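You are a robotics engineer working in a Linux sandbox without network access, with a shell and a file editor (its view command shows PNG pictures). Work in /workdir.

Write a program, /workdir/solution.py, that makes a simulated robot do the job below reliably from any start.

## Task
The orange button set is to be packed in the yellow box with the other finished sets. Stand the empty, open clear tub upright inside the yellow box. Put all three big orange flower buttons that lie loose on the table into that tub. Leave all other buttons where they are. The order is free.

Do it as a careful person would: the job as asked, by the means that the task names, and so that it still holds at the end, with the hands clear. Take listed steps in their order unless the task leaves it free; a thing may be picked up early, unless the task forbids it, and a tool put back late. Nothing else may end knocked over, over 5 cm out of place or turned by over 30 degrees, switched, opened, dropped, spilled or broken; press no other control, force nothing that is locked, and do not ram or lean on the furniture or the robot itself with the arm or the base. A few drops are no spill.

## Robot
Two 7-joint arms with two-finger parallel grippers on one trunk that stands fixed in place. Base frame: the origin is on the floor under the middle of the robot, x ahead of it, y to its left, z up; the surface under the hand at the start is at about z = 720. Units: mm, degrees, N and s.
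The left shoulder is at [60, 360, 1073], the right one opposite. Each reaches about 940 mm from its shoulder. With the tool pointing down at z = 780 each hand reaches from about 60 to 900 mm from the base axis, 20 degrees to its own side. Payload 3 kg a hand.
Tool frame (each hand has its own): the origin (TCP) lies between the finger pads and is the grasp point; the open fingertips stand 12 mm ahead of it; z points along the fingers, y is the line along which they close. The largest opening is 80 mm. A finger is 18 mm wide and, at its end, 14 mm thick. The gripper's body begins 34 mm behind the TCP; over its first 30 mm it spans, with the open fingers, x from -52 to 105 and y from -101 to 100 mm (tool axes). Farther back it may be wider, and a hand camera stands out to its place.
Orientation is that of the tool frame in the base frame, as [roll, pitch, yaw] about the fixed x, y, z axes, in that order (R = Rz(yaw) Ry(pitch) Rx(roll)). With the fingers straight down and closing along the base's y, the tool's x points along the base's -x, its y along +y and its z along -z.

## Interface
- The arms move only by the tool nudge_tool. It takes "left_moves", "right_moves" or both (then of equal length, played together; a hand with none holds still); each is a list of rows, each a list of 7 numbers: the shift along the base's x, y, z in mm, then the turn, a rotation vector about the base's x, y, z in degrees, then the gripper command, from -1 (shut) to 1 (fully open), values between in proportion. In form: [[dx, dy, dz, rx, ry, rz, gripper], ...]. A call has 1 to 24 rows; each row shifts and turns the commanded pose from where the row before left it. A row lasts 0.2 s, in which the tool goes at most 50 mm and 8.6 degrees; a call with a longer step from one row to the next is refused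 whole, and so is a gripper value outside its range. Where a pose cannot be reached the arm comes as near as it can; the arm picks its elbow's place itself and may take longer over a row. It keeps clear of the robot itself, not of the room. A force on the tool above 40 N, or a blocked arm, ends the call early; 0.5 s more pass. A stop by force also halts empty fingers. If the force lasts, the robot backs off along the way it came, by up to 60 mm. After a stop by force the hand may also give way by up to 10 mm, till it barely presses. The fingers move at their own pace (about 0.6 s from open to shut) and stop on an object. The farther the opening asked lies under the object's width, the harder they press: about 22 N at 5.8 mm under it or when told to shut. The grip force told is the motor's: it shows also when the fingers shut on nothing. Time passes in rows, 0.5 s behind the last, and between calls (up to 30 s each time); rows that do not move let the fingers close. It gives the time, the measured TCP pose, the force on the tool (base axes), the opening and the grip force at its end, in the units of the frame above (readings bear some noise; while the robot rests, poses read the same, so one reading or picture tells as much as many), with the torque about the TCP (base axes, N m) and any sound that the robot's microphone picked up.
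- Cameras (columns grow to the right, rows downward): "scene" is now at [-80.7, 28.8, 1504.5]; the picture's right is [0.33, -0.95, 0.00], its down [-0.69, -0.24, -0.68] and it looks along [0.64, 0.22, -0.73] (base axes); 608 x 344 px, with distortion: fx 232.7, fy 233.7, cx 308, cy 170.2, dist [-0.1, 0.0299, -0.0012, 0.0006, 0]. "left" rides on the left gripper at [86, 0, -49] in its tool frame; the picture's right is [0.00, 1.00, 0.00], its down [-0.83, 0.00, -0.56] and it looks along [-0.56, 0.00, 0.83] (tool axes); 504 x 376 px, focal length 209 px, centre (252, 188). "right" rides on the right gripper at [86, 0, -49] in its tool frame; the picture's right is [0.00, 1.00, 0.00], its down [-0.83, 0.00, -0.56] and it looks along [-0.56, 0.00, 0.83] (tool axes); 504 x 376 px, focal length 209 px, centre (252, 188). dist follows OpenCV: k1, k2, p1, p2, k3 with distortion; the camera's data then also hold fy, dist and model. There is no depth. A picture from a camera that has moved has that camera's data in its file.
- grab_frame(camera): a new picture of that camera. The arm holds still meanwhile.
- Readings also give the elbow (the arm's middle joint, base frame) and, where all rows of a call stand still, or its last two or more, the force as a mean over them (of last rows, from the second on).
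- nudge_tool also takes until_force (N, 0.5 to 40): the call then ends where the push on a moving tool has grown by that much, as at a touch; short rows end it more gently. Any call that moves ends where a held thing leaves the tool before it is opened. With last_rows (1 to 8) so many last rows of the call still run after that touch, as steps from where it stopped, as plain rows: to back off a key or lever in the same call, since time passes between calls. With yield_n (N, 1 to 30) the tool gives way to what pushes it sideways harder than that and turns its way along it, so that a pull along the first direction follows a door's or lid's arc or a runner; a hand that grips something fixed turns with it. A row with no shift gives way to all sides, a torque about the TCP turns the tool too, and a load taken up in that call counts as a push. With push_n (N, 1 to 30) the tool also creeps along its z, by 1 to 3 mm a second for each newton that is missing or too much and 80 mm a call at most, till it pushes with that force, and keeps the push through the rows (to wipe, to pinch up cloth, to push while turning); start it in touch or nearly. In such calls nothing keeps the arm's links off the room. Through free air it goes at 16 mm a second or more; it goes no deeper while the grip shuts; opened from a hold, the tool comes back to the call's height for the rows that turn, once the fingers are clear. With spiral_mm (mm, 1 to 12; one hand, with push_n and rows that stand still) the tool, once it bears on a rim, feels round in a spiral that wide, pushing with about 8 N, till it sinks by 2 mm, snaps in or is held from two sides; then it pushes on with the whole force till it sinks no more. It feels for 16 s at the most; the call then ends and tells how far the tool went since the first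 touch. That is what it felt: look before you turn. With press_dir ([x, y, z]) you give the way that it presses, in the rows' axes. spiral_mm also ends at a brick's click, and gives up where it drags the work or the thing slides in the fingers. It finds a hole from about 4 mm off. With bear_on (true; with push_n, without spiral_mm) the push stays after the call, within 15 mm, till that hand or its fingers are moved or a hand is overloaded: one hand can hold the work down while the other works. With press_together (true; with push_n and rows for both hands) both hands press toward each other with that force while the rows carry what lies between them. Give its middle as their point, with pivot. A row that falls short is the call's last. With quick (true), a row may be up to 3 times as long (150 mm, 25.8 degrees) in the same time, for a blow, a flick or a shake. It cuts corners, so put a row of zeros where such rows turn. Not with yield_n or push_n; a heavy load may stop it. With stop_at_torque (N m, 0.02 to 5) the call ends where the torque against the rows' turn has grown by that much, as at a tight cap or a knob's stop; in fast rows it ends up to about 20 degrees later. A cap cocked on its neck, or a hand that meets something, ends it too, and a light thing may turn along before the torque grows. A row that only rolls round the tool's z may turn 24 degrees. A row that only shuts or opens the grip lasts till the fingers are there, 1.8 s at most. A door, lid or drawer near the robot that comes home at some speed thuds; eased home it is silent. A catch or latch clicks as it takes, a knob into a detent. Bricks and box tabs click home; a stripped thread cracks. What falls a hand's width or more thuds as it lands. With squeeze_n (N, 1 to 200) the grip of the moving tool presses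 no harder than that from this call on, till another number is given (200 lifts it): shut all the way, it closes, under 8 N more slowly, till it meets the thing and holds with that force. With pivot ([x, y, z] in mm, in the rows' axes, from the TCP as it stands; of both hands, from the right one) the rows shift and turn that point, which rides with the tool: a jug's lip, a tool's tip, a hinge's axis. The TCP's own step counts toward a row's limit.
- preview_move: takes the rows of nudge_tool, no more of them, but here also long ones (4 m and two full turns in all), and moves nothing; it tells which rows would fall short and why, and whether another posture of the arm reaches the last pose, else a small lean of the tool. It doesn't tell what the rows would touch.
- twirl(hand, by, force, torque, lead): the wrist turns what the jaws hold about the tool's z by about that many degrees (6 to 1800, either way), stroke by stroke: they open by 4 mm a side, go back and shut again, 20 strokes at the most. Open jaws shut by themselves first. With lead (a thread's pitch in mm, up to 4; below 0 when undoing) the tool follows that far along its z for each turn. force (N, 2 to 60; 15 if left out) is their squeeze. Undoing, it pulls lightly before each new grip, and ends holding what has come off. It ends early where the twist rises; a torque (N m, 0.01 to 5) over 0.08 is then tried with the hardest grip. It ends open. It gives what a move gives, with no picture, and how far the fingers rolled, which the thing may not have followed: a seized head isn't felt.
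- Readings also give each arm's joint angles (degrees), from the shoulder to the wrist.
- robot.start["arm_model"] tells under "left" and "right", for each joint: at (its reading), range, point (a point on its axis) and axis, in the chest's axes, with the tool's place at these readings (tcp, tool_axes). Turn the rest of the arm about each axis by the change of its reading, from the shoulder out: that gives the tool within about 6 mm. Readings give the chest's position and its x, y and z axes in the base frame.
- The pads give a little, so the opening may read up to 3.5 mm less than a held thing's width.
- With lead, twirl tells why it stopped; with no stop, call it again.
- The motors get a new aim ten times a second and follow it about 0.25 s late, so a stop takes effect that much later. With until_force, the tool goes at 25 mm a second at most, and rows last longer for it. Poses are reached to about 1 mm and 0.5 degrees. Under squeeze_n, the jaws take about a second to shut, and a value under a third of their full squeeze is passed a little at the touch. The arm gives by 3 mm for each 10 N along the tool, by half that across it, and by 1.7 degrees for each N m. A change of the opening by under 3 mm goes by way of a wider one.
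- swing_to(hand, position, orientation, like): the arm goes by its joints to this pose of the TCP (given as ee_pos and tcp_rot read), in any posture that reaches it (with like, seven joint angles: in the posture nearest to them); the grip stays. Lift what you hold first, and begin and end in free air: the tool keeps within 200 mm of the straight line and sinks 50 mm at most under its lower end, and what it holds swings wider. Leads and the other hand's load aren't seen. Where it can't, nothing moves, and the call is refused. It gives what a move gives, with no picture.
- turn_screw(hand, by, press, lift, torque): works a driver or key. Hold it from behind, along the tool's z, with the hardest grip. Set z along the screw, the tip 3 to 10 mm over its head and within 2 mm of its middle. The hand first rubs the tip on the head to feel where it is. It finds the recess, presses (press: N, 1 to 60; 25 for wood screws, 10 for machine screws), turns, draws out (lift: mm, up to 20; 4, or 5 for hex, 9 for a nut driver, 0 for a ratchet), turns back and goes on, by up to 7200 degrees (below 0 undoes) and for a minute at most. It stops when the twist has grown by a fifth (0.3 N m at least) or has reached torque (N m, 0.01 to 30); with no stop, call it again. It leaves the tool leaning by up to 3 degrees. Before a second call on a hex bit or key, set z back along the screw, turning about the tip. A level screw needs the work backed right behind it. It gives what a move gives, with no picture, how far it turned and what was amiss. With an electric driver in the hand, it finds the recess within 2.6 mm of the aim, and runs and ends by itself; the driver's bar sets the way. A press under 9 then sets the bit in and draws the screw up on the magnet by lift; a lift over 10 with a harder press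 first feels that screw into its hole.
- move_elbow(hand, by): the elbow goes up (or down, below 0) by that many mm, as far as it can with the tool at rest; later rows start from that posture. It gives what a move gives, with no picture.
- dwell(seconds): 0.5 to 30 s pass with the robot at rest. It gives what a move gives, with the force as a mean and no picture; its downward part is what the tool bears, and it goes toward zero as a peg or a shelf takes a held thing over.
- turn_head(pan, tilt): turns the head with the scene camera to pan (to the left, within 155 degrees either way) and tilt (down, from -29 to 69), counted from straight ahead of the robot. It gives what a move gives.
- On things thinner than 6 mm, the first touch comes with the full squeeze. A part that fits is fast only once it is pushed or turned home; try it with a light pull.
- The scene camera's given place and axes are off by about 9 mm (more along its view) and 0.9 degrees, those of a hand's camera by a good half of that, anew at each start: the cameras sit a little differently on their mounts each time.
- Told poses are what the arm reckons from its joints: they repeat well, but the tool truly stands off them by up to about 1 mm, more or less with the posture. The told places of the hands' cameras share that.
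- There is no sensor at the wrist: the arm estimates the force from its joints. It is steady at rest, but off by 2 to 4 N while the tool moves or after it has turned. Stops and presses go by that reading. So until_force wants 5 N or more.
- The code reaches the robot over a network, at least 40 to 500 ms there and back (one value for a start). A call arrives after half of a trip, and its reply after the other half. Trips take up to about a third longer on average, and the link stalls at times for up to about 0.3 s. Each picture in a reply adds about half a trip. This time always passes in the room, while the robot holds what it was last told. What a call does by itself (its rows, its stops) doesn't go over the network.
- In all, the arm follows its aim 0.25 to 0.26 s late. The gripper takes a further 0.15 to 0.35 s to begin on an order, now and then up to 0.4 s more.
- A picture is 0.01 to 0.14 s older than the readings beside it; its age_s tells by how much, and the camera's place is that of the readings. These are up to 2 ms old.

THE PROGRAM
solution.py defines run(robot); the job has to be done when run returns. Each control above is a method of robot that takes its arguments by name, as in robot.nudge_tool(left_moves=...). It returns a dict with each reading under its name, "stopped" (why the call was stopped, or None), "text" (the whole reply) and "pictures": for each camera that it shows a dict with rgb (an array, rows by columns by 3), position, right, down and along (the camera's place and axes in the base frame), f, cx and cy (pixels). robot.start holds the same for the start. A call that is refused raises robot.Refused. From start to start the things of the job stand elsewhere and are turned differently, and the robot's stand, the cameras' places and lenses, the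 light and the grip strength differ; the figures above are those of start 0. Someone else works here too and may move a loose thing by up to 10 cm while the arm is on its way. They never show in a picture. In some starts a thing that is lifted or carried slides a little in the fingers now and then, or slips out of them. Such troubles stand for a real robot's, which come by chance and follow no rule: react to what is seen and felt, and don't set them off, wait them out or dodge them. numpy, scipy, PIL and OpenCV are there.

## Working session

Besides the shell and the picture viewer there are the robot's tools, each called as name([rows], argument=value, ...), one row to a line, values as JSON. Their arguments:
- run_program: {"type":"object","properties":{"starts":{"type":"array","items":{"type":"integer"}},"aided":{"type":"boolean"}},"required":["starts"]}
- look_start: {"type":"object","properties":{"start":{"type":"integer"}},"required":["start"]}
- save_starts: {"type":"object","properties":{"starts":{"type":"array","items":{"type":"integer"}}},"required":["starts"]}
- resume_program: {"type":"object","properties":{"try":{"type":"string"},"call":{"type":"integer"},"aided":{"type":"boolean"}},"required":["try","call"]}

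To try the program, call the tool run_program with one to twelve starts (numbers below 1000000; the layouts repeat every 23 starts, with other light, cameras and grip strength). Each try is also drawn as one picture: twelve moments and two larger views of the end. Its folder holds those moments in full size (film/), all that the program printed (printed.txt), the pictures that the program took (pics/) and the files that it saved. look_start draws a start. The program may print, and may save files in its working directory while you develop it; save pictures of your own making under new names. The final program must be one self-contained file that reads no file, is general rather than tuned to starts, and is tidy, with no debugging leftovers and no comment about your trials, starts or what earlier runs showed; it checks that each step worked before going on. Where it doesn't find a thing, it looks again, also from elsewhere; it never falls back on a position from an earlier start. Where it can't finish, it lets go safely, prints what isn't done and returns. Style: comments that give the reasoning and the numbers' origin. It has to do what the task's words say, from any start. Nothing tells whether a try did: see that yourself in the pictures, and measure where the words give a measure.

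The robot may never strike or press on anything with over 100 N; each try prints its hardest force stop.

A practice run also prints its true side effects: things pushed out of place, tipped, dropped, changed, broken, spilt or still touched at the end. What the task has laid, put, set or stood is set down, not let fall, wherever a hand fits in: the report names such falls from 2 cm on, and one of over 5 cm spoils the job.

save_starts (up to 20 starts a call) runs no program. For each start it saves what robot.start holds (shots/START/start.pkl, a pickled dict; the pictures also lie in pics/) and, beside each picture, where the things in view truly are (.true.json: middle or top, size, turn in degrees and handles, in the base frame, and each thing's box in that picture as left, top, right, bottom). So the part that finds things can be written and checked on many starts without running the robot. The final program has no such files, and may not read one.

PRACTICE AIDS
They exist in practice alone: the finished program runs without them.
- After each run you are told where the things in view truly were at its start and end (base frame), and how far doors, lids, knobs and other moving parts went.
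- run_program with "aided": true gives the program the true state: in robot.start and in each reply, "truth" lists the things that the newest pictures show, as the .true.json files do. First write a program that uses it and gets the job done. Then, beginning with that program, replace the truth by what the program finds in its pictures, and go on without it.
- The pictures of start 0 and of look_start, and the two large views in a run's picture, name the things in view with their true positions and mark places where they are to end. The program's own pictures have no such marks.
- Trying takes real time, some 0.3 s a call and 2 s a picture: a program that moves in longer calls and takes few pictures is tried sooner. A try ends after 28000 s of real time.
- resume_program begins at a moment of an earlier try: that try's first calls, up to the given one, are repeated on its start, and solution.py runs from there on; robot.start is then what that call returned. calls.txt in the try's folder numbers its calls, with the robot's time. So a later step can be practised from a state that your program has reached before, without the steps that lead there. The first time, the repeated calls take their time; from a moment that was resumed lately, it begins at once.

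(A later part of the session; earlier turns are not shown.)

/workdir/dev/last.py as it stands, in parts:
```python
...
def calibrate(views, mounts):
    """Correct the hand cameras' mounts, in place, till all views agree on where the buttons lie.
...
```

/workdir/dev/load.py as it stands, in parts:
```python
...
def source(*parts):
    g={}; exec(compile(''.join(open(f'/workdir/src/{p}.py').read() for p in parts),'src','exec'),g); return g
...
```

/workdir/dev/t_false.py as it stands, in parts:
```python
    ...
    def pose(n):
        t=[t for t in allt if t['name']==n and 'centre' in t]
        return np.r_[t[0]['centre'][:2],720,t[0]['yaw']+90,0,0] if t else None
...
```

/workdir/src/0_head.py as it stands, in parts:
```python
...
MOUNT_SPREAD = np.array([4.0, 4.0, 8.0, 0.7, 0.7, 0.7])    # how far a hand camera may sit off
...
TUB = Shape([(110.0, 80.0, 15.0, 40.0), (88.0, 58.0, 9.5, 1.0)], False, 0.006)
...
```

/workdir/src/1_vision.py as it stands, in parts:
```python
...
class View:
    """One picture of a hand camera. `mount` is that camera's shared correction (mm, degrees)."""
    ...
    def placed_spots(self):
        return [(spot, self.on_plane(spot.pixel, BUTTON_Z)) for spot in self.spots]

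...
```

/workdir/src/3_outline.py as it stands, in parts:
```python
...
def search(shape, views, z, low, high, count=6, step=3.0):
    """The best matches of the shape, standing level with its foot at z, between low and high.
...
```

```bash
cd /workdir; sed -n 330,600p src/5_job.py; cat src/9_dev.py; cat dev/t_808.py dev/show.py dev/load.py
```

```text
            raise Trouble("the fingers met something above the table")
        hand.move(raised(hand.pose, 0.7))
        hand.grip(0.0, squeeze_n=15.0)
        # A big flower is 18 to 19 across, and the pads give by up to 3.5.
        if not 14.5 < hand.width < 22:
            hand.grip(BUTTON_OPENING)
            raise Trouble("the fingers did not get hold of a button")
        self.misses.pop()
        hand.load = block((-9, 9), (-9, 9), (FINGERTIP, FINGERTIP))

    def put_button(self, hand):
        """Carry the button low to the tub, aim anew from above its rim, and set it on the floor."""
        def aim():
            pose = self.release_pose(hand, slack=8.0)[0]
            if pose is None:
                raise Trouble("the tub is out of this hand's reach")
            return pose

        for _ in range(4):
            pose, before = aim(), self.tub
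            above = raised(pose, max(0.0, rim_height(self.tub, TUB) + 7 + FINGERTIP - pose[2]))
            hand.move(raised(hand.pose, max(0.0, TABLE + 47 + FINGERTIP - hand.pose[2])))
            self.go(hand, above)
            view = hand.look()
            if not self.see_tub([view], before):
                view = self.look_from(hand, hand.view_pose(before, 240, hand.pose[3], 15))
                if not self.see_tub([view], before):
                    raise Trouble("the tub is no longer where it was seen")
            elif not has_moved(before, self.tub, 6):
                break
        else:
            raise Trouble("the tub could not be aimed at")
        pose = aim()
        hand.move(raised(pose, hand.pose[2] - pose[2]))
        if hand.feel_to(pose, 4) > 10:
            raise Trouble("the fingers met something above the tub's floor")
        hand.grip(26.0)
        hand.move(raised(hand.pose, 60), stride=20.0)

    def pack_button(self):
        plans = [self.plan_pick(button, self.views, self.hands.values()) for button in self.loose]
        if None in plans and self.shifts < 2 and not self.set_down:
            # The tub may be what is in the way, or stand where the hand that gets the button can't go.
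            return self.shift_tub()
        self.loose = [button for button, plan in zip(self.loose, plans) if plan is not None]
        if not self.loose:
            return None
        plans = [plan for plan in plans if plan is not None]
        easiest = min(range(len(plans)), key=lambda k: plans[k].cost)
        button, plan = self.loose.pop(easiest), plans[easiest]
        before = self.packed
        self.pick_button(button, plan.hand, plan.pose)
        self.put_button(plan.hand)
        if not self.inspect_tub(self.tub) or self.packed <= before:
            raise Trouble("the button is not to be seen in the tub")

    # ------------------------------------------------------------ the tub

    def plan_carry(self, hand, goals):
        """The grip and the goal (of those given) for carrying the tub with this hand, or None.

        The deepest pinch that keeps the hand off the box is best, as it outlasts a slide. A short
        wall leaves the fingers more room in the box, so a long one is for an awkward tub only.
        """
        def fits(pose):
            matrix, solids = tool_frame(pose), self.solids(tub=False)
            return (hand.suits(pose) and clearance(carried(matrix, BODY), solids) > 1
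                    and not meets_wall(carried(matrix, fingers(WALL_OPENING)), solids))

        options = []
        for wall, flip, depth, lean in itertools.product((0, 90, 180, 270), (1, -1), range(8, -5, -2), (0, 8, -8)):
            grip = tub_grip(wall, flip, depth, lean)
            start = hand.pose_of(thing_frame(self.tub) @ grip)
            for goal in goals if fits(start) else []:
                finish = hand.pose_of(thing_frame(goal) @ grip)
                if fits(finish):
                    cost = (3 * (wall % 180) - 40 * depth + 15 * abs(lean) + 4 * tilt_of(goal)
                            + 300 * self.missed(start) + 0.3 * abs(start[3] - finish[3])
                            + sum(0.3 * abs(hand.twist(pose)) + 0.25 * hand.stretch(pose) for pose in (start, finish)))
                    options.append((cost, grip, goal))
        return min(options, key=lambda option: option[0])[1:] if options else None

    def pick_tub(self, hand, grip):
        """Aim anew from just above the wall and pinch it. Returns False if the tub has been moved."""
        before = self.tub
        hand.opening = WALL_OPENING
        self.go(hand, backed_off(hand.pose_of(thing_frame(before) @ grip), 58))
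        if not self.see_tub([hand.look()], before) or has_moved(before, self.tub, 6):
            return False
        # One view tells height and lean less well than the two before it.
        self.tub = np.r_[self.tub[:2], before[2], self.tub[3], before[4:]]
        pose = hand.pose_of(thing_frame(self.tub) @ grip)
        self.misses.append(pose)
        hand.move(backed_off(pose, 32))
        if hand.feel_to(pose, 3) > 4:
            raise Trouble("the fingers met something above the tub's wall")
        hand.grip(0.0, squeeze_n=200.0)
        if not 1.0 < hand.width < 8.0:
            hand.grip(WALL_OPENING)
            raise Trouble("the fingers did not get hold of the tub's wall")
        self.misses.pop()
        self.grip, self.set_down = grip, False
        # The tub sags by up to 4 and may slide, so it is reckoned to hang 9 lower than it should.
        hand.load = carried(np.linalg.inv(grip), outline(TUB, raised(np.zeros(6), -9))[0][0])
        # 20 clears the bags and buttons on the table, and a slip from there does no harm.
        hand.move(raised(hand.pose, 20), stride=10.0)
        return True

    def held_pose(self, hand):
        matrix = tool_frame(hand.pose) @ np.linalg.inv(self.grip)
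        return np.r_[matrix[:3, 3], Rotation.from_matrix(matrix[:3, :3]).as_euler("ZYX", degrees=True)]

    def check_grip(self, hand, view):
        """Correct the grip where the view shows that the tub has slid, by over the fit's noise of 7."""
        expected = self.held_pose(hand)
        fit = refine(TUB, [view], expected, range(6), (5.0, 3.0, 1.5, 1.0))
        if fit.score > CLEAR_MATCH and np.abs(fit.pose - expected).max() > 7:
            self.grip = np.linalg.inv(thing_frame(fit.pose)) @ tool_frame(hand.pose)

    def setting_pose(self, hand, goal):
        """The hand's pose that sets the tub at goal, and how far its body has to stay above that."""
        pose, extra = hand.pose_of(thing_frame(goal) @ self.grip), 0
        while clearance(carried(tool_frame(raised(pose, extra)), BODY), self.solids(tub=False)) < 1:
            extra += 1
        return raised(pose, extra), extra

    def let_go_of_tub(self, hand, goal):
        """Lower the tub to goal or to a touch, part the fingers a little and draw them off its wall."""
        pose = self.setting_pose(hand, goal)[0]
        hand.move(raised(pose, hand.pose[2] - pose[2]))
        # On the table whatever stops the tub also bears it; in the box it may hang on the wall.
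        if hand.feel_to(pose, 8) > 10 and self.in_box(goal):
            hand.move(raised(pose, BOX.rings[0][3]), stride=15.0)
            raise Trouble("the tub met something on its way down")
        hand.grip(14.0)
        self.grip, self.tub = None, goal
        hand.move(backed_off(hand.pose, 33), stride=5.0)
        hand.move(raised(hand.pose, 40))

    def stand_on_table(self, hand, goal):
        self.go(hand, raised(hand.pose_of(thing_frame(goal) @ self.grip), 20))
        self.check_grip(hand, hand.look())
        self.let_go_of_tub(hand, goal)

    def shift_tub(self):
        """Move the tub to a bare patch that both hands reach."""
        place = self.bare_place()
        goals = [np.r_[place, heading, 0, 0] for heading in range(0, 360, 30)]
        for hand in self.hands_for(self.tub):
            plan = self.plan_carry(hand, goals)
            if plan is not None:
                break
        else:
            raise Trouble("no hand can take hold of the tub")
        if self.pick_tub(hand, plan[0]):
            self.shifts += 1
            self.stand_on_table(hand, plan[1])
        if not self.inspect_tub(self.tub):
            raise Trouble("the tub is no longer where it was seen")

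    def box_goals(self):
        """Poses for letting go of the tub 3 above the pile, lengthwise in the box, either way round.

        With the held end 3 degrees up, the hand's body clears the box's rim by 8 more.
        """
        across = unit(self.box[3] + 90)
        place = self.box[:2] + PILE_SHIFT * np.sign(across @ self.uphill) * across[:2]
        return [np.r_[place, PILE + 3 + 0.5 * abs(pitch), self.box[3] + turn, pitch, 0]
                for turn in (0, 180) for pitch in (0, -3, 3)]

    def stand_tub_in_box(self):
        """Carry the tub over the box with the left hand, on whose side it is, aim anew and lower it."""
        hand = self.hands["left"]
        plan = self.plan_carry(hand, self.box_goals())
        if plan is None:
            self.placings += 1
            return self.shift_tub()
        if not self.pick_tub(hand, plan[0]):
            if not self.inspect_tub(self.tub):
                raise Trouble("the tub is no longer where it was seen")
            return None
        goal = plan[1]
        # travel keeps the tub low till it comes near the box, and ends above the rim.
        self.go(hand, hand.pose_of(thing_frame(goal) @ self.grip))
        view = hand.look()
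        self.check_grip(hand, view)
        if not self.box_is_there(view):
            raise Trouble("the box is no longer where it was seen")
        if self.setting_pose(hand, goal)[1] > 10:
            raise Trouble("the tub has slid too far in the fingers")
        self.let_go_of_tub(hand, goal)
        self.set_down = True
        self.placings += 1
        if not self.inspect_tub(goal):
            raise Trouble("the tub is not to be seen in the box")
        return None

    # ------------------------------------------------------------ the whole

    def undone(self):
        """What is still to do, in words."""
        parts = []
        if self.packed < BUTTONS:
            parts.append(f"{BUTTONS - self.packed} of the {BUTTONS} orange buttons not seen in the tub")
        if self.tub is None or not self.in_box(self.tub):
            parts.append("tub not in the box")
        elif tilt_of(self.tub) > UPRIGHT:
            parts.append(f"tub leans by {tilt_of(self.tub):.0f} degrees")
        elif not self.set_down:
            parts.append("tub fell into the box")
        return parts

    def free_hands(self):
        """Set whatever is held on a bare patch of the table, and lift the hands clear."""
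        for hand in self.hands.values():
            if hand.load is not None and self.grip is not None:
                self.stand_on_table(hand, np.r_[self.bare_place(), self.held_pose(hand)[3], 0, 0])
            elif hand.load is not None:
                pose = np.r_[self.bare_place()[:2], TABLE + FINGERTIP + 1, hand.pose[3], 0, 0]
                self.go(hand, raised(pose, 46))
                hand.feel_to(pose, 4)
                hand.grip(BUTTON_OPENING)
        self.grip = None
        for hand in self.hands.values():
            # 190 clears even a tub that has slipped onto the box's rim.
            if hand.pose[2] < TABLE + 180:
                hand.move(raised(hand.pose, TABLE + 190 - hand.pose[2]), stride=25.0)

    def work(self):
        troubles, fresh, thorough = 0, False, False
        for _ in range(4 * MOST_TROUBLES):
            try:
                if not fresh:
                    self.free_hands()
                    self.survey(thorough)
                    fresh = True
                elif not self.undone():
                    break
                elif self.packed < BUTTONS and self.loose:
                    self.pack_button()
                elif self.packed < BUTTONS and not thorough:
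                    fresh, thorough = False, True
                elif self.placings < 3 and (not self.set_down or tilt_of(self.tub) > UPRIGHT):
                    self.stand_tub_in_box()
                else:
                    break
            except Trouble as trouble:
                print("Looking again, as", trouble)
                troubles, thorough, fresh = troubles + 1, not fresh, False
                if troubles == MOST_TROUBLES:
                    break

    def withdraw(self):
        """End with both hands empty and at rest; a second and third go follow a slip or a stop."""
        for _ in range(3):
            try:
                self.free_hands()
                for hand in self.hands.values():
                    hand.retire(self.solids())
                return
            except Trouble as trouble:
                print("Withdrawing again, as", trouble)


def run(robot):
    job = Job(robot)
    job.work()
    job.withdraw()
    print("Not done: " + "; ".join(job.undone()) if job.undone() else "Done.")


# ---- development hooks
import pickle, traceback, sys
np.set_printoptions(suppress=True, precision=1, linewidth=200)
LOG = []; NOTES = open("notes.txt", "w"); NOW = {"t": 0, "truth": []}
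def note(*a): print(f"{NOW['t']:6.1f}", *a, file=NOTES, flush=True)
def _truth(name): return [(t["centre"], fold(t["yaw"] + 90, 180), t["tilt"], t["foot_top_z"]) for t in NOW["truth"] if t["name"].startswith(name) and "centre" in t]
def _look(self):
    r = self.robot.grab_frame(camera=self.side); p = r["pictures"][self.side]; NOW["truth"] = r.get("truth", [])
    f = sys._getframe(1); tag = f.f_code.co_name
    if tag == "look_from": tag = f.f_back.f_code.co_name.replace("tub_views", "inspect_tub")
    LOG.append(dict(tag=tag, side=self.side, pic=p, truth=r.get("truth"), mount=self.mount, width=self.width, pose=self.pose, t=NOW["t"]))
    note("  look", len(LOG) - 1, tag, self.side, *(("T tub", _truth("sorting tub"), "B", [t[0] for t in _truth("20 mm")]) if NOW["truth"] and tag not in ("take_views", "calibrate_cameras") else ()))
    return View(p, self.mount, self.width)
Hand.look = _look
_read0 = Hand._read
def _read(self, reply):
    _read0(self, reply); NOW["t"] = reply["t"]
    note("     ", self.side, self.pose, "w", self.width, "q", np.round(self.joints).astype(int), (reply["stopped"] or "")[:60], [k + ":" + str(v) for k, v in reply.items() if "sound" in k or "heard" in k] or "")
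Hand._read = _read
def _wrap(cls, name, show):
    f = getattr(cls, name)
    def g(self, *a, **k):
        if not name.startswith(("see", "check", "box_is", "plan")): note(">", name)
        try: r = f(self, *a, **k)
        except Trouble as e: note("!", name, e); raise
        if show: note("<", name, *show(self, r))
        return r
    setattr(cls, name, g)
_wrap(Job, "survey", lambda s, r: ("box", s.box, "stock", s.stock, "loose", np.array(s.loose)[..., :2].tolist() and np.array(s.loose)[:, :2].ravel(), "up", s.uphill))
_wrap(Job, "calibrate_cameras", lambda s, r: [h.mount for h in s.hands.values()])
_wrap(Job, "see_tub", lambda s, r: (r, s.tub, "tilt", s.tub is not None and round(tilt_of(s.tub), 1), NOW.get("fits")))
_wrap(Job, "see_box", lambda s, r: (r, s.box, _truth("yellow box")[:1]))
_wrap(Job, "inspect_tub", lambda s, r: (r, "packed", s.packed, s.slot))
_wrap(Job, "check_grip", lambda s, r: (s.grip[:3, 3],))
_wrap(Job, "box_is_there", lambda s, r: (r,))
_wrap(Job, "plan_pick", lambda s, r: (r and (round(r.cost), r.hand.side, r.pose),))
_wrap(Job, "plan_carry", lambda s, r: (r and (r[0][:3, 3], r[1]),))
for n in ("pick_button", "put_button", "pick_tub", "let_go_of_tub", "shift_tub", "stand_tub_in_box", "free_hands"): _wrap(Job, n, None)
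_fits0 = Job.table_fits; _bfits0 = Job.box_fits
def _fits(self, *a):
    r = _fits0(self, *a); NOW["fits"] = [round(f.score, 2) for f in r[:3]]; return r
def _bfits(self, *a):
    r = _bfits0(self, *a); NOW["fits"] += ["box"] + sorted([round(f.score, 2) for f in r])[::-1][:4]; return r
Job.table_fits = _fits; Job.box_fits = _bfits
MOST_TROUBLES = 7
_run0 = run
def run(robot):
    try: _run0(robot)
    except Exception: print(traceback.format_exc()[-1500:])
    print("t", NOW["t"], "pics", len(LOG))
    pickle.dump(LOG, open("log.pkl", "wb"))
from load import *
import json
from PIL import Image
g=source('0_head','1_vision','2_calib','3_outline','4_hand','5_job'); globals().update(g)
def view(n):
    p=json.load(open(f'/workdir/runs/025_start808/pics/{n}.json')); p['rgb']=np.array(Image.open(f'/workdir/runs/025_start808/pics/{n}.png').convert('RGB')); return View(p,np.zeros(6),80)
for n in ('106_left','109_left','138_left','140_left'):
    v=view(n); f=search(TUB,[v],735,(560,120),(630,190))[0]; print(f, count_buttons([v],f.pose,0), count_buttons([v],f.pose,9))
import sys, pickle, numpy as np
from PIL import Image
# show.py out cols scale run:idx ...
out, cols, scale = sys.argv[1], int(sys.argv[2]), float(sys.argv[3]); ims=[]; C={}
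for a in sys.argv[4:]:
    r,i=a.split(':')
    if r not in C: C[r]=pickle.load(open(f'/workdir/runs/{r}/log.pkl','rb'))
    im=Image.fromarray(np.asarray(C[r][int(i)]['pic']['rgb'],np.uint8)); ims.append(im.resize((int(im.width*scale),int(im.height*scale)),Image.LANCZOS))
w,h=ims[0].size; M=Image.new('RGB',(w*cols,h*((len(ims)+cols-1)//cols)))
for k,im in enumerate(ims): M.paste(im,(k%cols*w,k//cols*h))
M.save(out)
import glob, pickle, numpy as np
def source(*parts):
    g={}; exec(compile(''.join(open(f'/workdir/src/{p}.py').read() for p in parts),'src','exec'),g); return g
def logs(pat='runs/011_*'):
    return {d.split('start')[-1]:pickle.load(open(d+'/log.pkl','rb')) for d in sorted(glob.glob('/workdir/'+pat))}
def truths(L,name):
    return np.unique([t['centre']+[t['yaw']] for e in L for t in e[3] if t['name'].startswith(name) and 'centre' in t],axis=0)
```

```bash
cd /workdir; ls runs/031_start4604/pics | grep png | head -60 | tr '\n' ' '; echo; ls runs/031_start4622/pics | grep png | head -60 | tr '\n' ' '; cat runs/031_start4604/printed.txt; cat runs/031_start4622/printed.txt | head; cat > dev/mont.py <<'E'
import sys, numpy as np
from PIL import Image, ImageDraw
# mont.py out cols scale run names...
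out, cols, scale, run = sys.argv[1], int(sys.argv[2]), float(sys.argv[3]), sys.argv[4]; ims=[]
for a in sys.argv[5:]:
    im=Image.open(f'/workdir/runs/{run}/pics/{a}.png').convert('RGB'); im=im.resize((int(im.width*scale),int(im.height*scale)),Image.LANCZOS)
    ImageDraw.Draw(im).text((4,4),a,fill=(255,0,0)); ims.append(im)
w,h=ims[0].size; M=Image.new('RGB',(w*cols,h*((len(ims)+cols-1)//cols)))
for k,im in enumerate(ims): M.paste(im,(k%cols*w,k//cols*h))
M.save(out)
E
```

```text
000_left.png 000_right.png 000_scene.png 003_left.png 006_left.png 010_right.png 012_right.png 014_right.png 017_right.png 021_left.png 023_left.png 027_right.png 029_right.png 032_right.png 035_right.png 044_right.png 051_right.png 054_right.png 063_right.png 070_right.png 073_right.png 082_right.png 089_right.png 093_left.png 097_right.png 101_left.png 105_right.png 109_left.png 112_right.png 116_left.png 120_right.png 124_left.png 127_right.png 131_left.png 135_right.png 138_left.png 142_right.png 145_left.png 149_right.png 152_left.png 156_right.png 159_left.png 163_right.png 166_left.png 170_right.png 173_left.png 177_right.png 180_left.png 184_right.png 187_left.png 190_right.png 194_left.png 197_right.png 201_left.png 204_right.png 207_left.png 211_right.png 214_left.png 217_right.png 221_left.png 
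000_left.png 000_right.png 000_scene.png 003_left.png 006_left.png 010_right.png 012_right.png 015_right.png 017_right.png 021_left.png 024_left.png 027_left.png 029_left.png 032_left.png 034_left.png 037_left.png 041_right.png 043_right.png 047_left.png 050_left.png 052_left.png 055_left.png 057_left.png 060_left.png 062_left.png 066_right.png 069_right.png 071_right.png 074_right.png 076_right.png 080_left.png 083_left.png 085_left.png 088_left.png 090_left.png 094_right.png 096_right.png 099_right.png 101_right.png 103_right.png 107_left.png 109_left.png 112_left.png 114_left.png 117_right.png 120_right.png 122_right.png 124_right.png 127_right.png 130_left.png 132_left.png 135_left.png 137_left.png 139_left.png 143_right.png 145_right.png 147_right.png 150_right.png 152_right.png 155_left.png Not done: tub not in the box
Looking again, as the clear tub was not found standing
Looking again, as the clear tub was not found standing
Looking again, as the clear tub was not found standing
Looking again, as the clear tub was not found standing
Looking again, as the clear tub was not found standing
Looking again, as the clear tub was not found standing
Looking again, as the clear tub was not found standing
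Looking again, as the clear tub was not found standing
Looking again, as the clear tub was not found standing
Looking again, as the clear tub was not found standing
```

```bash
cd /workdir; python3 dev/mont.py /tmp/a.png 2 1.5 031_start4604 089_right 093_left 097_right 101_left; python3 dev/mont.py /tmp/b.png 3 1.2 031_start4622 003_left 006_left 010_right 012_right 015_right 017_right 027_left 029_left 032_left 034_left 041_right 043_right
```

```text
(no output)
```

View /tmp/a.png

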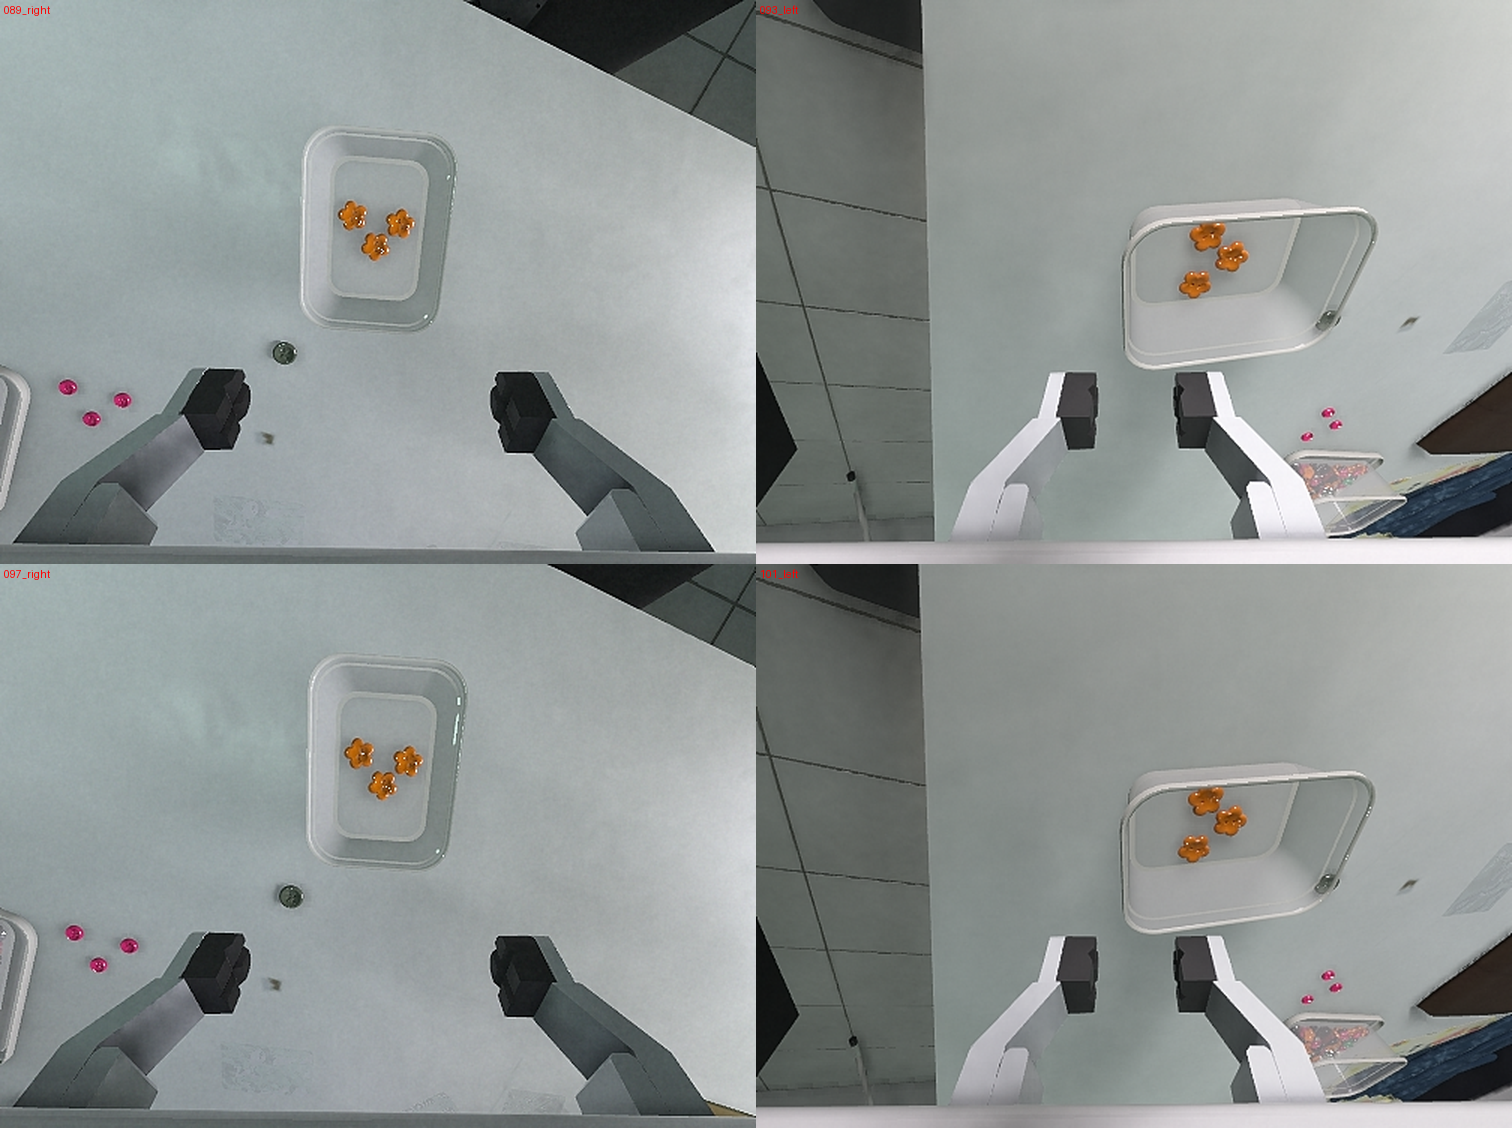

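View /tmp/b.png

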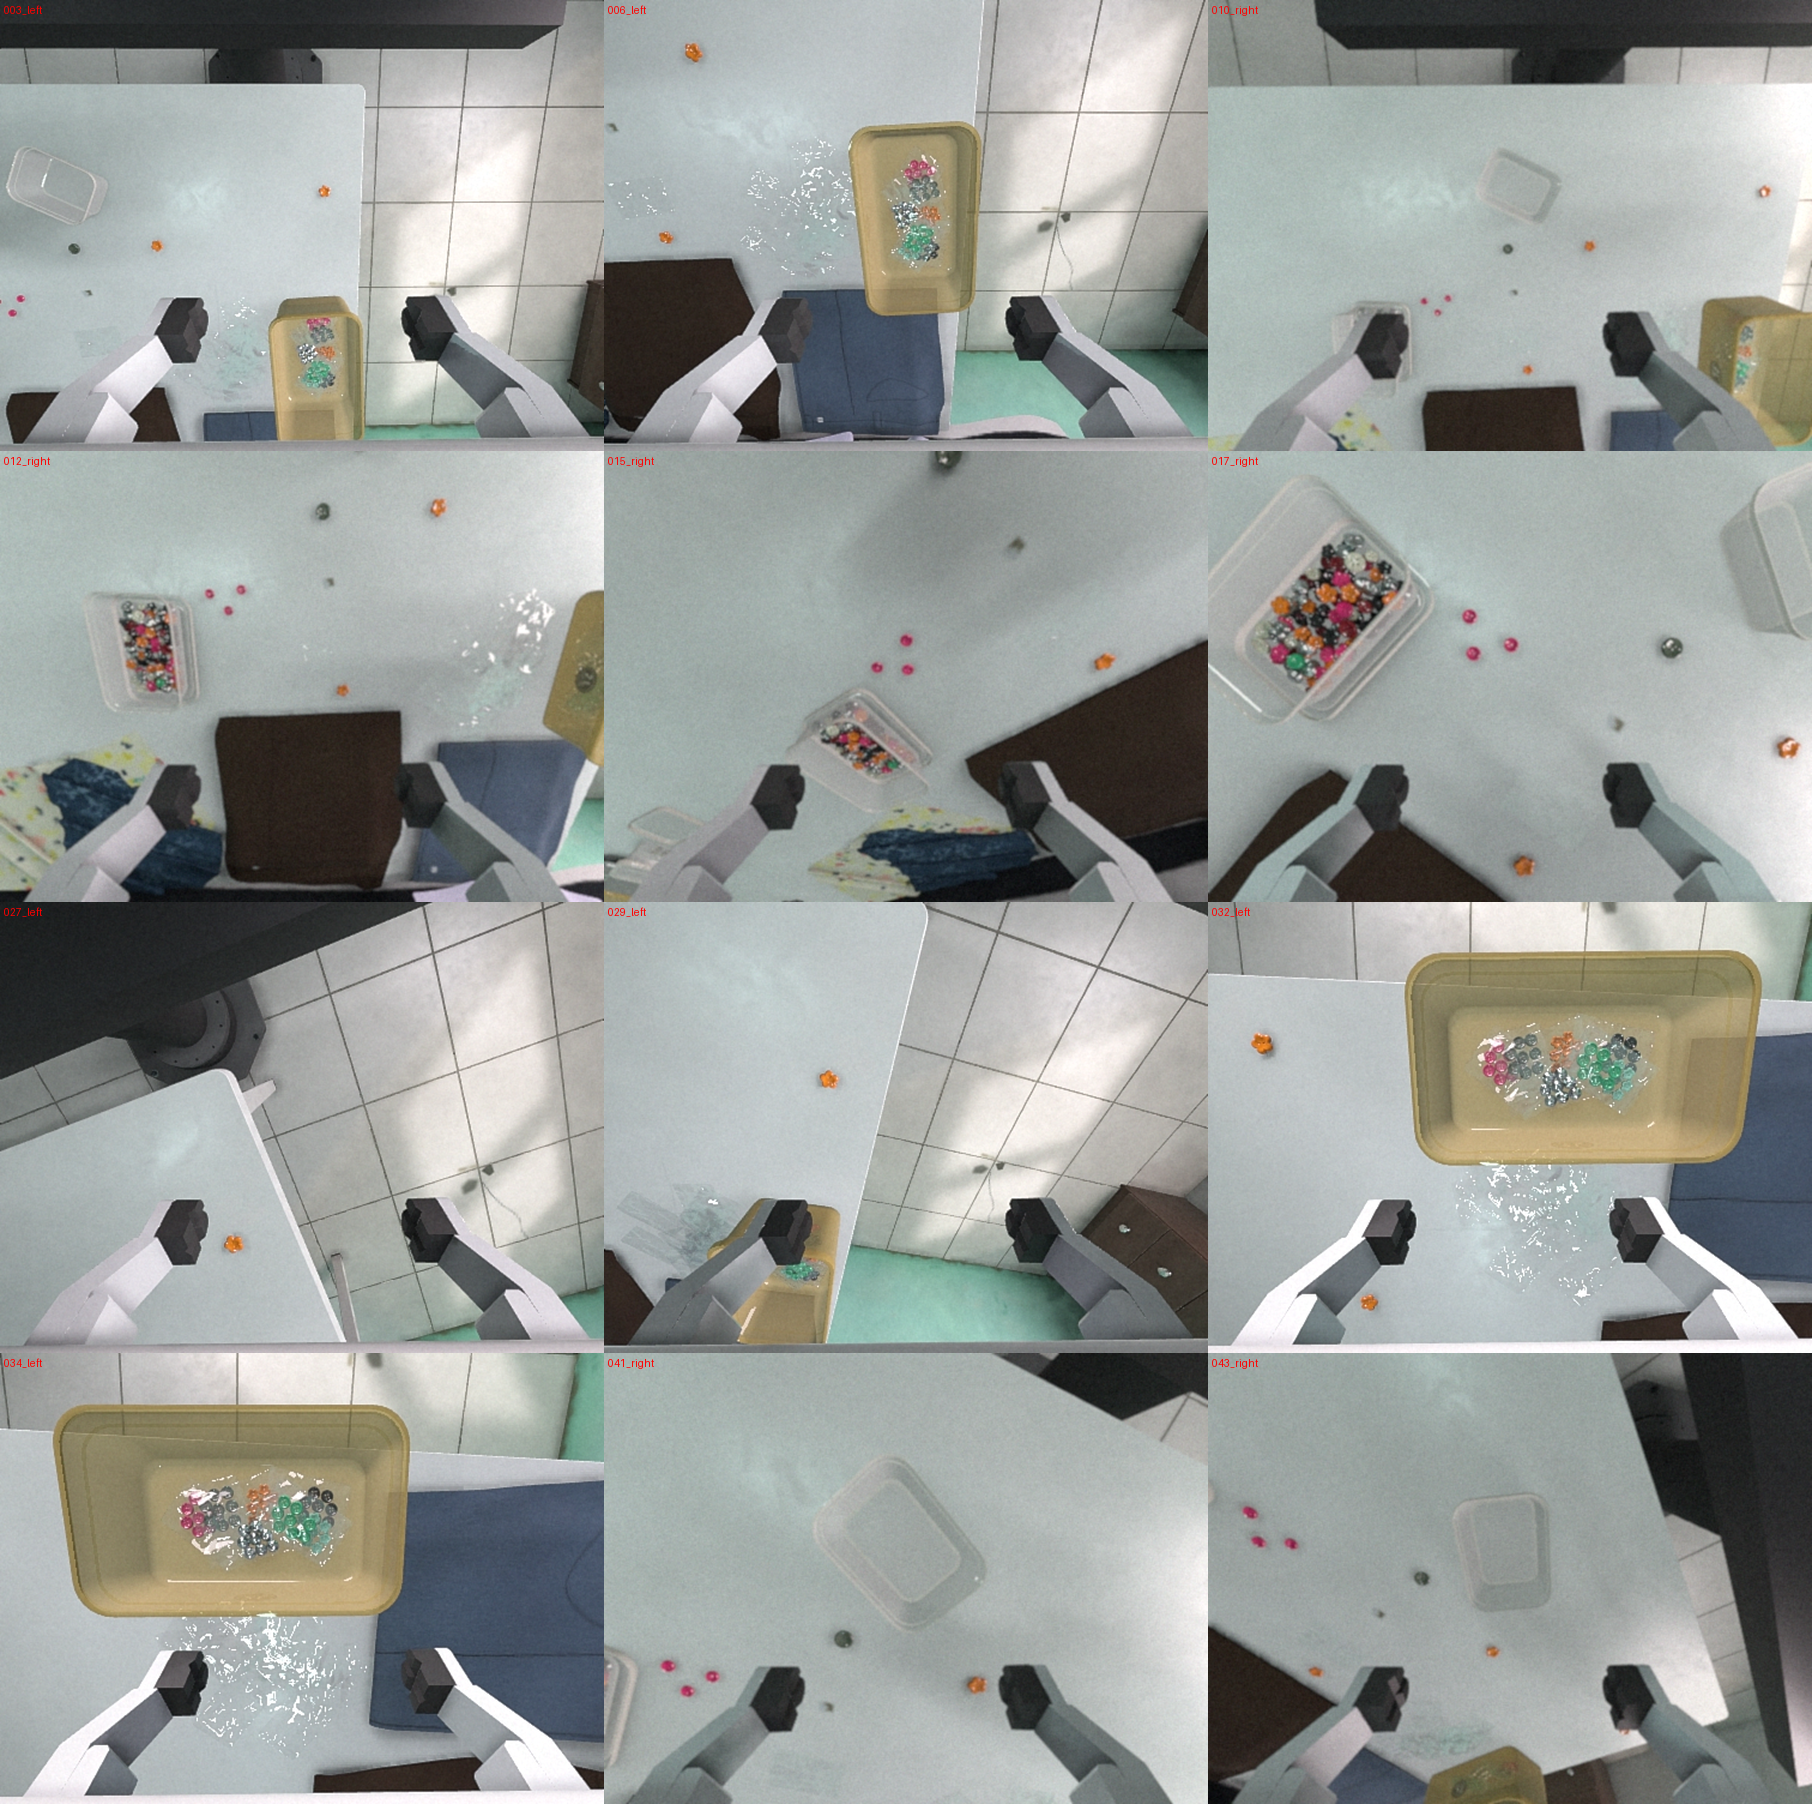

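```bash
cd /workdir/dev; cat > rp.py <<'E'
from load import *
import json, os
from PIL import Image
np.set_printoptions(suppress=True, precision=1, linewidth=200)
def pic(run,n):
    p=json.load(open(f'/workdir/runs/{run}/pics/{n}.json')); p['rgb']=np.array(Image.open(f'/workdir/runs/{run}/pics/{n}.png').convert('RGB')); return p
def names(run): return sorted(f[:-4] for f in os.listdir(f'/workdir/runs/{run}/pics') if f.endswith('.png') and not f.startswith('000'))
E
cat > t_4604.py <<'E'
from rp import *
g=source('0_head','1_vision','2_calib','3_outline','4_hand','5_job'); globals().update(g)
for run,tests in (('031_start4604',[(['089_right'],80),(['093_left'],26),(['097_right'],80),(['101_left'],26)]),('031_start4622',[(['041_right','043_right'],80),(['041_right'],80),(['043_right'],80),(['003_left'],80),(['010_right'],80)])):
    M={'left':np.zeros(6),'right':np.zeros(6)}
    N=names(run)[:8]; V=[View(pic(run,n),M[n[4:]],80) for n in N]
    print(N, calibrate(V,M), M)
    for n,v in zip(N,V): print(n,[ (np.round(p[:2]).tolist(),round(s.size),s.orange) for s,p in v.placed_spots() if s.crowd<.2 and s.size>8])
    for ns,w in tests:
        vs=[View(pic(run,n),M[n[4:]],w) for n in ns]
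        print(ns,[(f.pose[[0,1,3]],round(f.score,2)) for f in search(TUB,vs,720,(270,-350),(530,-90))[:3]])
E
python3 t_4604.py
```

```text
['003_left', '006_left', '010_right', '012_right', '014_right', '017_right', '021_left', '023_left'] 0.4686017288543063 {'left': array([20.4,  6.4, -5.5,  0.5, -1.3, -0.2]), 'right': array([ 2.4,  5.3, -4. ,  0.2,  0.1, -0.5])}
003_left [([429.0, 128.0], 15, np.True_), ([615.0, -342.0], 13, np.False_), ([621.0, -385.0], 12, np.False_), ([642.0, -361.0], 12, np.False_)]
006_left [([743.0, -252.0], 17, np.True_)]
010_right [([434.0, 122.0], 16, np.True_), ([449.0, -357.0], 16, np.True_), ([616.0, -342.0], 11, np.False_), ([641.0, -361.0], 12, np.False_), ([743.0, -251.0], 17, np.True_)]
012_right [([449.0, -357.0], 16, np.True_), ([616.0, -342.0], 11, np.False_), ([621.0, -383.0], 12, np.False_), ([642.0, -361.0], 12, np.False_), ([743.0, -252.0], 16, np.True_)]
014_right [([616.0, -342.0], 12, np.False_), ([621.0, -383.0], 12, np.False_), ([642.0, -361.0], 12, np.False_), ([743.0, -251.0], 17, np.True_)]
017_right [([448.0, -357.0], 17, np.True_), ([621.0, -383.0], 12, np.False_), ([616.0, -342.0], 11, np.False_), ([642.0, -361.0], 12, np.False_), ([743.0, -251.0], 17, np.True_)]
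021_left [([448.0, 124.0], 16, np.True_), ([456.0, -332.0], 17, True), ([612.0, -307.0], 14, np.False_), ([635.0, -322.0], 14, np.False_), ([615.0, -342.0], 13, np.False_)]
023_left [([433.0, 134.0], 16, np.True_)]
['089_right'] [(array([ 421.9, -211. ,   18.1]), 0.85), (array([ 421.9, -210.9,   18. ]), 0.85), (array([ 421.8, -210.9,   18.2]), 0.85)]
['093_left'] [(array([ 437.7, -209.4,   15.7]), 0.85), (array([ 267.3, -238.2,   89.7]), 0.59), (array([ 267.2, -302.9,   90.2]), 0.55)]
['097_right'] [(array([ 422. , -210.7,   18. ]), 0.83), (array([ 422. , -210.7,   18. ]), 0.83), (array([ 421.9, -210.7,   18. ]), 0.83)]
['101_left'] [(array([ 438. , -208.1,   17.6]), 0.84), (array([ 267.3, -237.5,   89.3]), 0.58), (array([ 267.2, -302.6,   90. ]), 0.57)]
['003_left', '006_left', '010_right', '012_right', '015_right', '017_right', '021_left', '024_left'] 0.4585922020214977 {'left': array([-1.2,  5.3, -3.3,  0.4,  0.5,  0.3]), 'right': array([ 1.7, -1.7, -2.4, -0.1,  0.3,  0.4])}
003_left [([388.0, 169.0], 15, np.True_), ([475.0, -105.0], 16, np.True_), ([566.0, -344.0], 12, np.False_), ([592.0, -363.0], 12, np.False_)]
006_left [([476.0, -106.0], 17, np.True_), ([706.0, -207.0], 17, np.True_)]
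010_right [([388.0, 170.0], 15, True), ([476.0, -106.0], 15, np.True_), ([565.0, -344.0], 12, np.False_), ([591.0, -363.0], 12, np.False_), ([706.0, -207.0], 15, np.True_)]
012_right [([476.0, -106.0], 16, np.True_), ([566.0, -344.0], 12, np.False_), ([571.0, -385.0], 11, np.False_), ([592.0, -363.0], 11, np.False_), ([602.0, -442.0], 14, False), ([665.0, -505.0], 14, np.True_), ([697.0, -484.0], 15, np.False_), ([705.0, -207.0], 15, np.True_)]
015_right [([566.0, -344.0], 12, np.False_), ([706.0, -206.0], 16, np.True_), ([571.0, -385.0], 12, np.False_), ([591.0, -363.0], 12, np.False_), ([701.0, -487.0], 13, np.False_)]
017_right [([570.0, -384.0], 11, np.False_), ([566.0, -343.0], 11, np.False_), ([697.0, -484.0], 15, np.False_), ([592.0, -363.0], 11, np.False_), ([476.0, -105.0], 16, np.True_)]
021_left [([389.0, 169.0], 16, np.True_), ([476.0, -105.0], 17, np.True_), ([706.0, -207.0], 17, np.True_)]
024_left [([389.0, 169.0], 16, np.True_)]
['041_right', '043_right'] [(array([ 378.2, -223.8,   64.4]), 0.51), (array([ 378.2, -223.8,   64.4]), 0.51), (array([ 378.2, -223.8,   64.4]), 0.51)]
['041_right'] [(array([ 379.1, -223.3,   63.8]), 0.5), (array([ 379.1, -223.2,   63.7]), 0.5), (array([ 369.4, -242.3,   63.1]), 0.28)]
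['043_right'] [(array([ 377.6, -224.2,   64.4]), 0.54), (array([ 384.1, -244.7,  154.1]), 0.28), (array([ 398. , -216.1,  153.9]), 0.23)]
['003_left'] [(array([ 379.6, -223.6,   62.8]), 0.68), (array([ 379.6, -223.6,   62.8]), 0.68), (array([ 379.6, -223.6,   62.8]), 0.68)]
['010_right'] [(array([ 377.7, -223.2,   64.1]), 0.53), (array([ 377.7, -223.2,   64.1]), 0.53), (array([ 377.6, -223.2,   64.1]), 0.53)]
```

```bash
cd /workdir; ls runs | sed 's/_.*//' | uniq -c | tr '\n' ';'; echo; ls shots | tr '\n' ' '; echo; nproc; free -g | head -2; ls shots/4 shots/4/pics; python3 - <<'E'
import json,glob
for s in (4,22):
    for f in glob.glob(f'/workdir/shots/{s}/pics/*scene.true.json'):
        d=json.load(open(f)); d=d if isinstance(d,list) else d.get('things',d)
        for t in d:
            if any(k in t['name'] for k in ('sorting','20 mm','yellow box')): print(s,{k:v for k,v in t.items() if k in('name','centre','yaw')})
E
cat dev/t_false.py
```

```text
      1 003;      1 004;      1 005;      1 006;      1 007;      1 008;      1 009;      1 010;      8 011;      2 012;      1 013;      2 014;      6 015;      3 016;      8 017;      1 018;      1 019;      1 020;      8 021;      4 022;      6 023;      8 024;     10 025;      1 026;      1 027;      1 028;      1 029;     12 030;     11 031;
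0 1 10 11 12 13 14 15 16 17 18 19 2 20 21 22 3 4 5 6 7 8 9 
2
               total        used        free      shared  buff/cache   available
Mem:               3           0           3           0           0           3
shots/4:
pics
start.pkl

shots/4/pics:
000_left.json
000_left.png
000_left.true.json
000_right.json
000_right.png
000_right.true.json
000_scene.json
000_scene.png
000_scene.true.json
4 {'name': 'sorting tub', 'centre': [422.0, -212.0, 740.0], 'yaw': -72.0}
4 {'name': 'yellow box', 'yaw': -88.0}
4 {'name': '20 mm spare flower button', 'centre': [744.0, -253.0, 722.0], 'yaw': 0.0}
4 {'name': '20 mm spare flower button', 'centre': [435.0, 119.0, 722.0], 'yaw': -12.0}
4 {'name': '20 mm spare flower button', 'centre': [449.0, -358.0, 722.0], 'yaw': -32.0}
22 {'name': 'sorting tub', 'centre': [379.0, -224.0, 740.0], 'yaw': -26.0}
22 {'name': 'yellow box', 'yaw': -87.0}
22 {'name': '20 mm spare flower button', 'centre': [706.0, -206.0, 722.0], 'yaw': -131.0}
22 {'name': '20 mm spare flower button', 'centre': [389.0, 169.0, 722.0], 'yaw': -173.0}
22 {'name': '20 mm spare flower button', 'centre': [476.0, -105.0, 722.0], 'yaw': 75.0}
from load import *
import os
np.set_printoptions(suppress=True, precision=2, linewidth=160)
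g=source('0_head','1_vision','2_calib','3_outline','4_hand','5_job'); globals().update(g)
from multiprocessing import Pool
def one(d):
    L=pickle.load(open(d+'/log.pkl','rb')); out=[]
    if not L or not isinstance(L[0],dict): return out
    allt=[t for e in L for t in (e['truth'] or [])]
    B=np.array([t['centre'] for t in allt if t['name'].startswith('20 mm') and 'centre' in t and t['centre'][2]<724] or [[0,0,0]])
    def pose(n):
        t=[t for t in allt if t['name']==n and 'centre' in t]
        return np.r_[t[0]['centre'][:2],720,t[0]['yaw']+90,0,0] if t else None
    sol=[(p,s) for p,s in ((pose('yellow box'),BOX),(pose('mixed button tub'),STOCK)) if p is not None]
    for i,e in enumerate(L):
        if e['tag'] not in('take_views','pick_button','calibrate_cameras'): continue
        v=View(e['pic'],e['mount'],e['width'])
        T=[np.r_[t['centre'][:2],720,t['yaw']+90,0,0] for t in e['truth'] or [] if t['name']=='sorting tub' and 'centre' in t]
        for s,p in v.placed_spots():
            if not s.orange or s.crowd>.7 or not 10<s.size<24 or any(v.behind(p,*x) for x in sol) or any(outside_by(p,t,TUB)<25 for t in T): continue
            grid=plane_grid(p-8,p+8,.5,722); patch=v.sample(v.rgb,v.project(grid))[np.linalg.norm(grid-p,axis=2)<8]
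            sat=np.percentile((patch[:,0]-patch[:,2])/(patch[:,0]+.15),90)
            real=np.linalg.norm(B[:,:2]-p[:2],axis=1).min()<8
            out.append((d[-12:],i,real,s.size,s.crowd,sat,p[0],p[1],np.linalg.norm(p-v.told_place)))
    return out
D=[d for d in sorted(glob.glob('/workdir/runs/0[12]*')) if os.path.exists(d+'/log.pkl') and int(d.split('/')[-1][:3])>=14]
R=sum(Pool(4).map(one,D),[])
A=np.array([r[3:] for r in R if r[2]]); print(len(A)); print(np.percentile(A[:,[0,1,2,5]],[0,.5,2,10,50,90,98,99.5,100],axis=0))
for r in sorted([r for r in R if r[2]],key=lambda r:r[5])[:22]: print('real',r[:2],np.array(r[3:]))
for r in sorted([r for r in R if not r[2] and 12<r[3]<21],key=lambda r:-r[5])[:14]: print('false',r[:2],np.array(r[3:]))
```

```bash
cd /workdir/dev; cat > ds.py <<'E'
from rp import *
def truth(start):
    out={}
    for f in glob.glob(f'/workdir/shots/{start%23}/pics/*.true.json'):
        d=json.load(open(f)); d=d if isinstance(d,list) else d.get('things',d)
        for t in d:
            if 'centre' in t and t['name']=='sorting tub': out['tub']=np.r_[t['centre'][:2],720,t['yaw']+90,0,0]
            if 'centre' in t and t['name'].startswith('20 mm'): out.setdefault('b',set()).add(tuple(t['centre'][:2]))
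    out['b']=np.array(sorted(out['b'])); return out
def runs():
    seen={}
    for d in sorted(os.listdir('/workdir/runs')):
        if int(d[:3])<14 or 'start' not in d: continue
        N=names(d)
        if len(N)<10: continue
        H=[round(json.load(open(f'/workdir/runs/{d}/pics/{n}.json'))['position'][2]-720) for n in N]
        if abs(H[0]-400)>3 or abs(H[1]-340)>3: continue
        k=4
        while k+1<len(H) and abs(H[k]-210)<3 and abs(H[k+1]-210)<3: k+=2
        e=k
        while e<len(H) and H[e]>190: e+=1
        seen[int(d.split('start')[1])]=(d,N[:k],N[k:e],N[e:],H)
    return seen
if __name__=='__main__':
    R=runs(); print(len(R))
    for s,(d,c,t,r,H) in sorted(R.items()): print(s,d,len(c),len(t),len(r),end=' | ')
E
python3 ds.py
cat > t_cal.py <<'E'
from ds import *
import sys
from multiprocessing import Pool
g=source('0_head','1_vision',sys.argv[1],'3_outline','4_hand','5_job'); globals().update(g)
def one(item):
    s,(d,c,t,r,H)=item
    M={'left':np.zeros(6),'right':np.zeros(6)}
    V=[View(pic(d,n),M[n[4:]],80) for n in c]
    m=calibrate(V,M); B=truth(s)['b']; err={}
    for side in M:
        e=[np.linalg.norm(B-p[:2],axis=1).min() for n,v in zip(c,V) if n[4:]==side for sp,p in v.placed_spots() if sp.orange and sp.crowd<.2 and 12<sp.size<21 and np.linalg.norm(p-v.told_place)<480]
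        e=[x for x in e if x<40]; err[side]=(np.median(e) if e else -1, max(e) if e else -1)
    return s,m,M,err
if __name__=='__main__':
    for s,m,M,err in Pool(2).map(one,sorted(runs().items())):
        z=max(np.abs(M[k]/MOUNT_SPREAD).max() for k in M)
        if len(sys.argv)>2 or z>1.8 or max(e[1] for e in err.values())>3: print(s,round(m,2),'z',round(z,1),M['left'],M['right'],np.array(err['left']),np.array(err['right']))
E
time python3 t_cal.py 2_calib all
```

```text
Traceback (most recent call last):
  File "/workdir/dev/ds.py", line 25, in <module>
    R=runs(); print(len(R))
  File "/workdir/dev/ds.py", line 14, in runs
    N=names(d)
  File "/workdir/dev/rp.py", line 7, in names
    def names(run): return sorted(f[:-4] for f in os.listdir(f'/workdir/runs/{run}/pics') if f.endswith('.png') and not f.startswith('000'))
                                                  ~~~~~~~~~~^^^^^^^^^^^^^^^^^^^^^^^^^^^^^
FileNotFoundError: [Errno 2] No such file or directory: '/workdir/runs/018_start0/pics'
Traceback (most recent call last):
  File "/workdir/dev/t_cal.py", line 15, in <module>
    for s,m,M,err in Pool(2).map(one,sorted(runs().items())):
                                            ~~~~^^
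  File "/workdir/dev/ds.py", line 14, in runs
    N=names(d)
  File "/workdir/dev/rp.py", line 7, in names
    def names(run): return sorted(f[:-4] for f in os.listdir(f'/workdir/runs/{run}/pics') if f.endswith('.png') and not f.startswith('000'))
                                                  ~~~~~~~~~~^^^^^^^^^^^^^^^^^^^^^^^^^^^^^
FileNotFoundError: [Errno 2] No such file or directory: '/workdir/runs/018_start0/pics'

real	0m0.679s
user	0m0.766s
sys	0m0.079s
```

```bash
cd /workdir/dev; sed -i "s#if int(d\[:3\])<14 or 'start' not in d: continue#if int(d[:3])<14 or not os.path.isdir(f'/workdir/runs/{d}/pics'): continue#" ds.py; python3 ds.py; echo; time python3 t_cal.py 2_calib all
```

```text
55
0 017_start0 8 1 19 | 1 017_start1 8 1 14 | 2 017_start2 8 1 31 | 3 017_start3 8 1 13 | 4 023_start4 8 2 57 | 5 017_start5 8 1 13 | 6 024_start6 8 2 13 | 7 024_start7 8 2 13 | 8 017_start8 8 1 13 | 9 015_start9 8 1 24 | 10 017_start10 4 5 13 | 11 024_start11 8 2 14 | 12 024_start12 8 2 22 | 13 024_start13 8 2 13 | 14 023_start14 8 2 23 | 15 021_start15 8 1 19 | 16 024_start16 8 2 102 | 17 021_start17 8 1 82 | 18 023_start18 8 2 104 | 19 024_start19 8 2 13 | 20 024_start20 8 2 13 | 21 023_start21 8 2 20 | 22 017_start22 8 1 31 | 101 025_start101 8 2 20 | 202 025_start202 8 2 13 | 303 025_start303 8 2 27 | 404 025_start404 8 2 13 | 505 025_start505 8 2 16 | 606 025_start606 8 2 27 | 707 025_start707 8 2 13 | 808 025_start808 8 2 25 | 909 025_start909 8 2 20 | 1010 025_start1010 8 2 13 | 2300 030_start2300 8 2 20 | 2301 030_start2301 8 2 28 | 2302 030_start2302 8 2 13 | 2305 030_start2305 8 2 14 | 2306 030_start2306 8 2 20 | 2307 030_start2307 8 2 13 | 2310 030_start2310 8 2 13 | 2311 030_start2311 8 2 13 | 2314 030_start2314 8 2 18 | 2315 030_start2315 8 2 13 | 2316 030_start2316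 8 2 13 | 2319 030_start2319 8 2 14 | 4603 031_start4603 8 2 13 | 4604 031_start4604 8 2 114 | 4608 031_start4608 8 2 20 | 4609 031_start4609 8 2 13 | 4612 031_start4612 8 2 13 | 4613 031_start4613 8 2 20 | 4617 031_start4617 8 2 20 | 4618 031_start4618 8 2 13 | 4620 031_start4620 8 4 22 | 4622 031_start4622 8 253 0 | multiprocessing.pool.RemoteTraceback: 
"""
Traceback (most recent call last):
  File "/workdir/dev/t_cal.py", line 9, in one
    m=calibrate(V,M); B=truth(s)['b']; err={}
                        ~~~~~^^^
  File "/workdir/dev/ds.py", line 9, in truth
    out['b']=np.array(sorted(out['b'])); return out
                             ~~~^^^^^
KeyError: 'b'
"""

The above exception was the direct cause of the following exception:

Traceback (most recent call last):
  File "/workdir/dev/t_cal.py", line 15, in <module>
    for s,m,M,err in Pool(2).map(one,sorted(runs().items())):
                     ~~~~~~~~~~~^^^^^^^^^^^^^^^^^^^^^^^^^^^^
KeyError: 'b'

real	0m17.412s
user	0m29.386s
sys	0m0.520s
```

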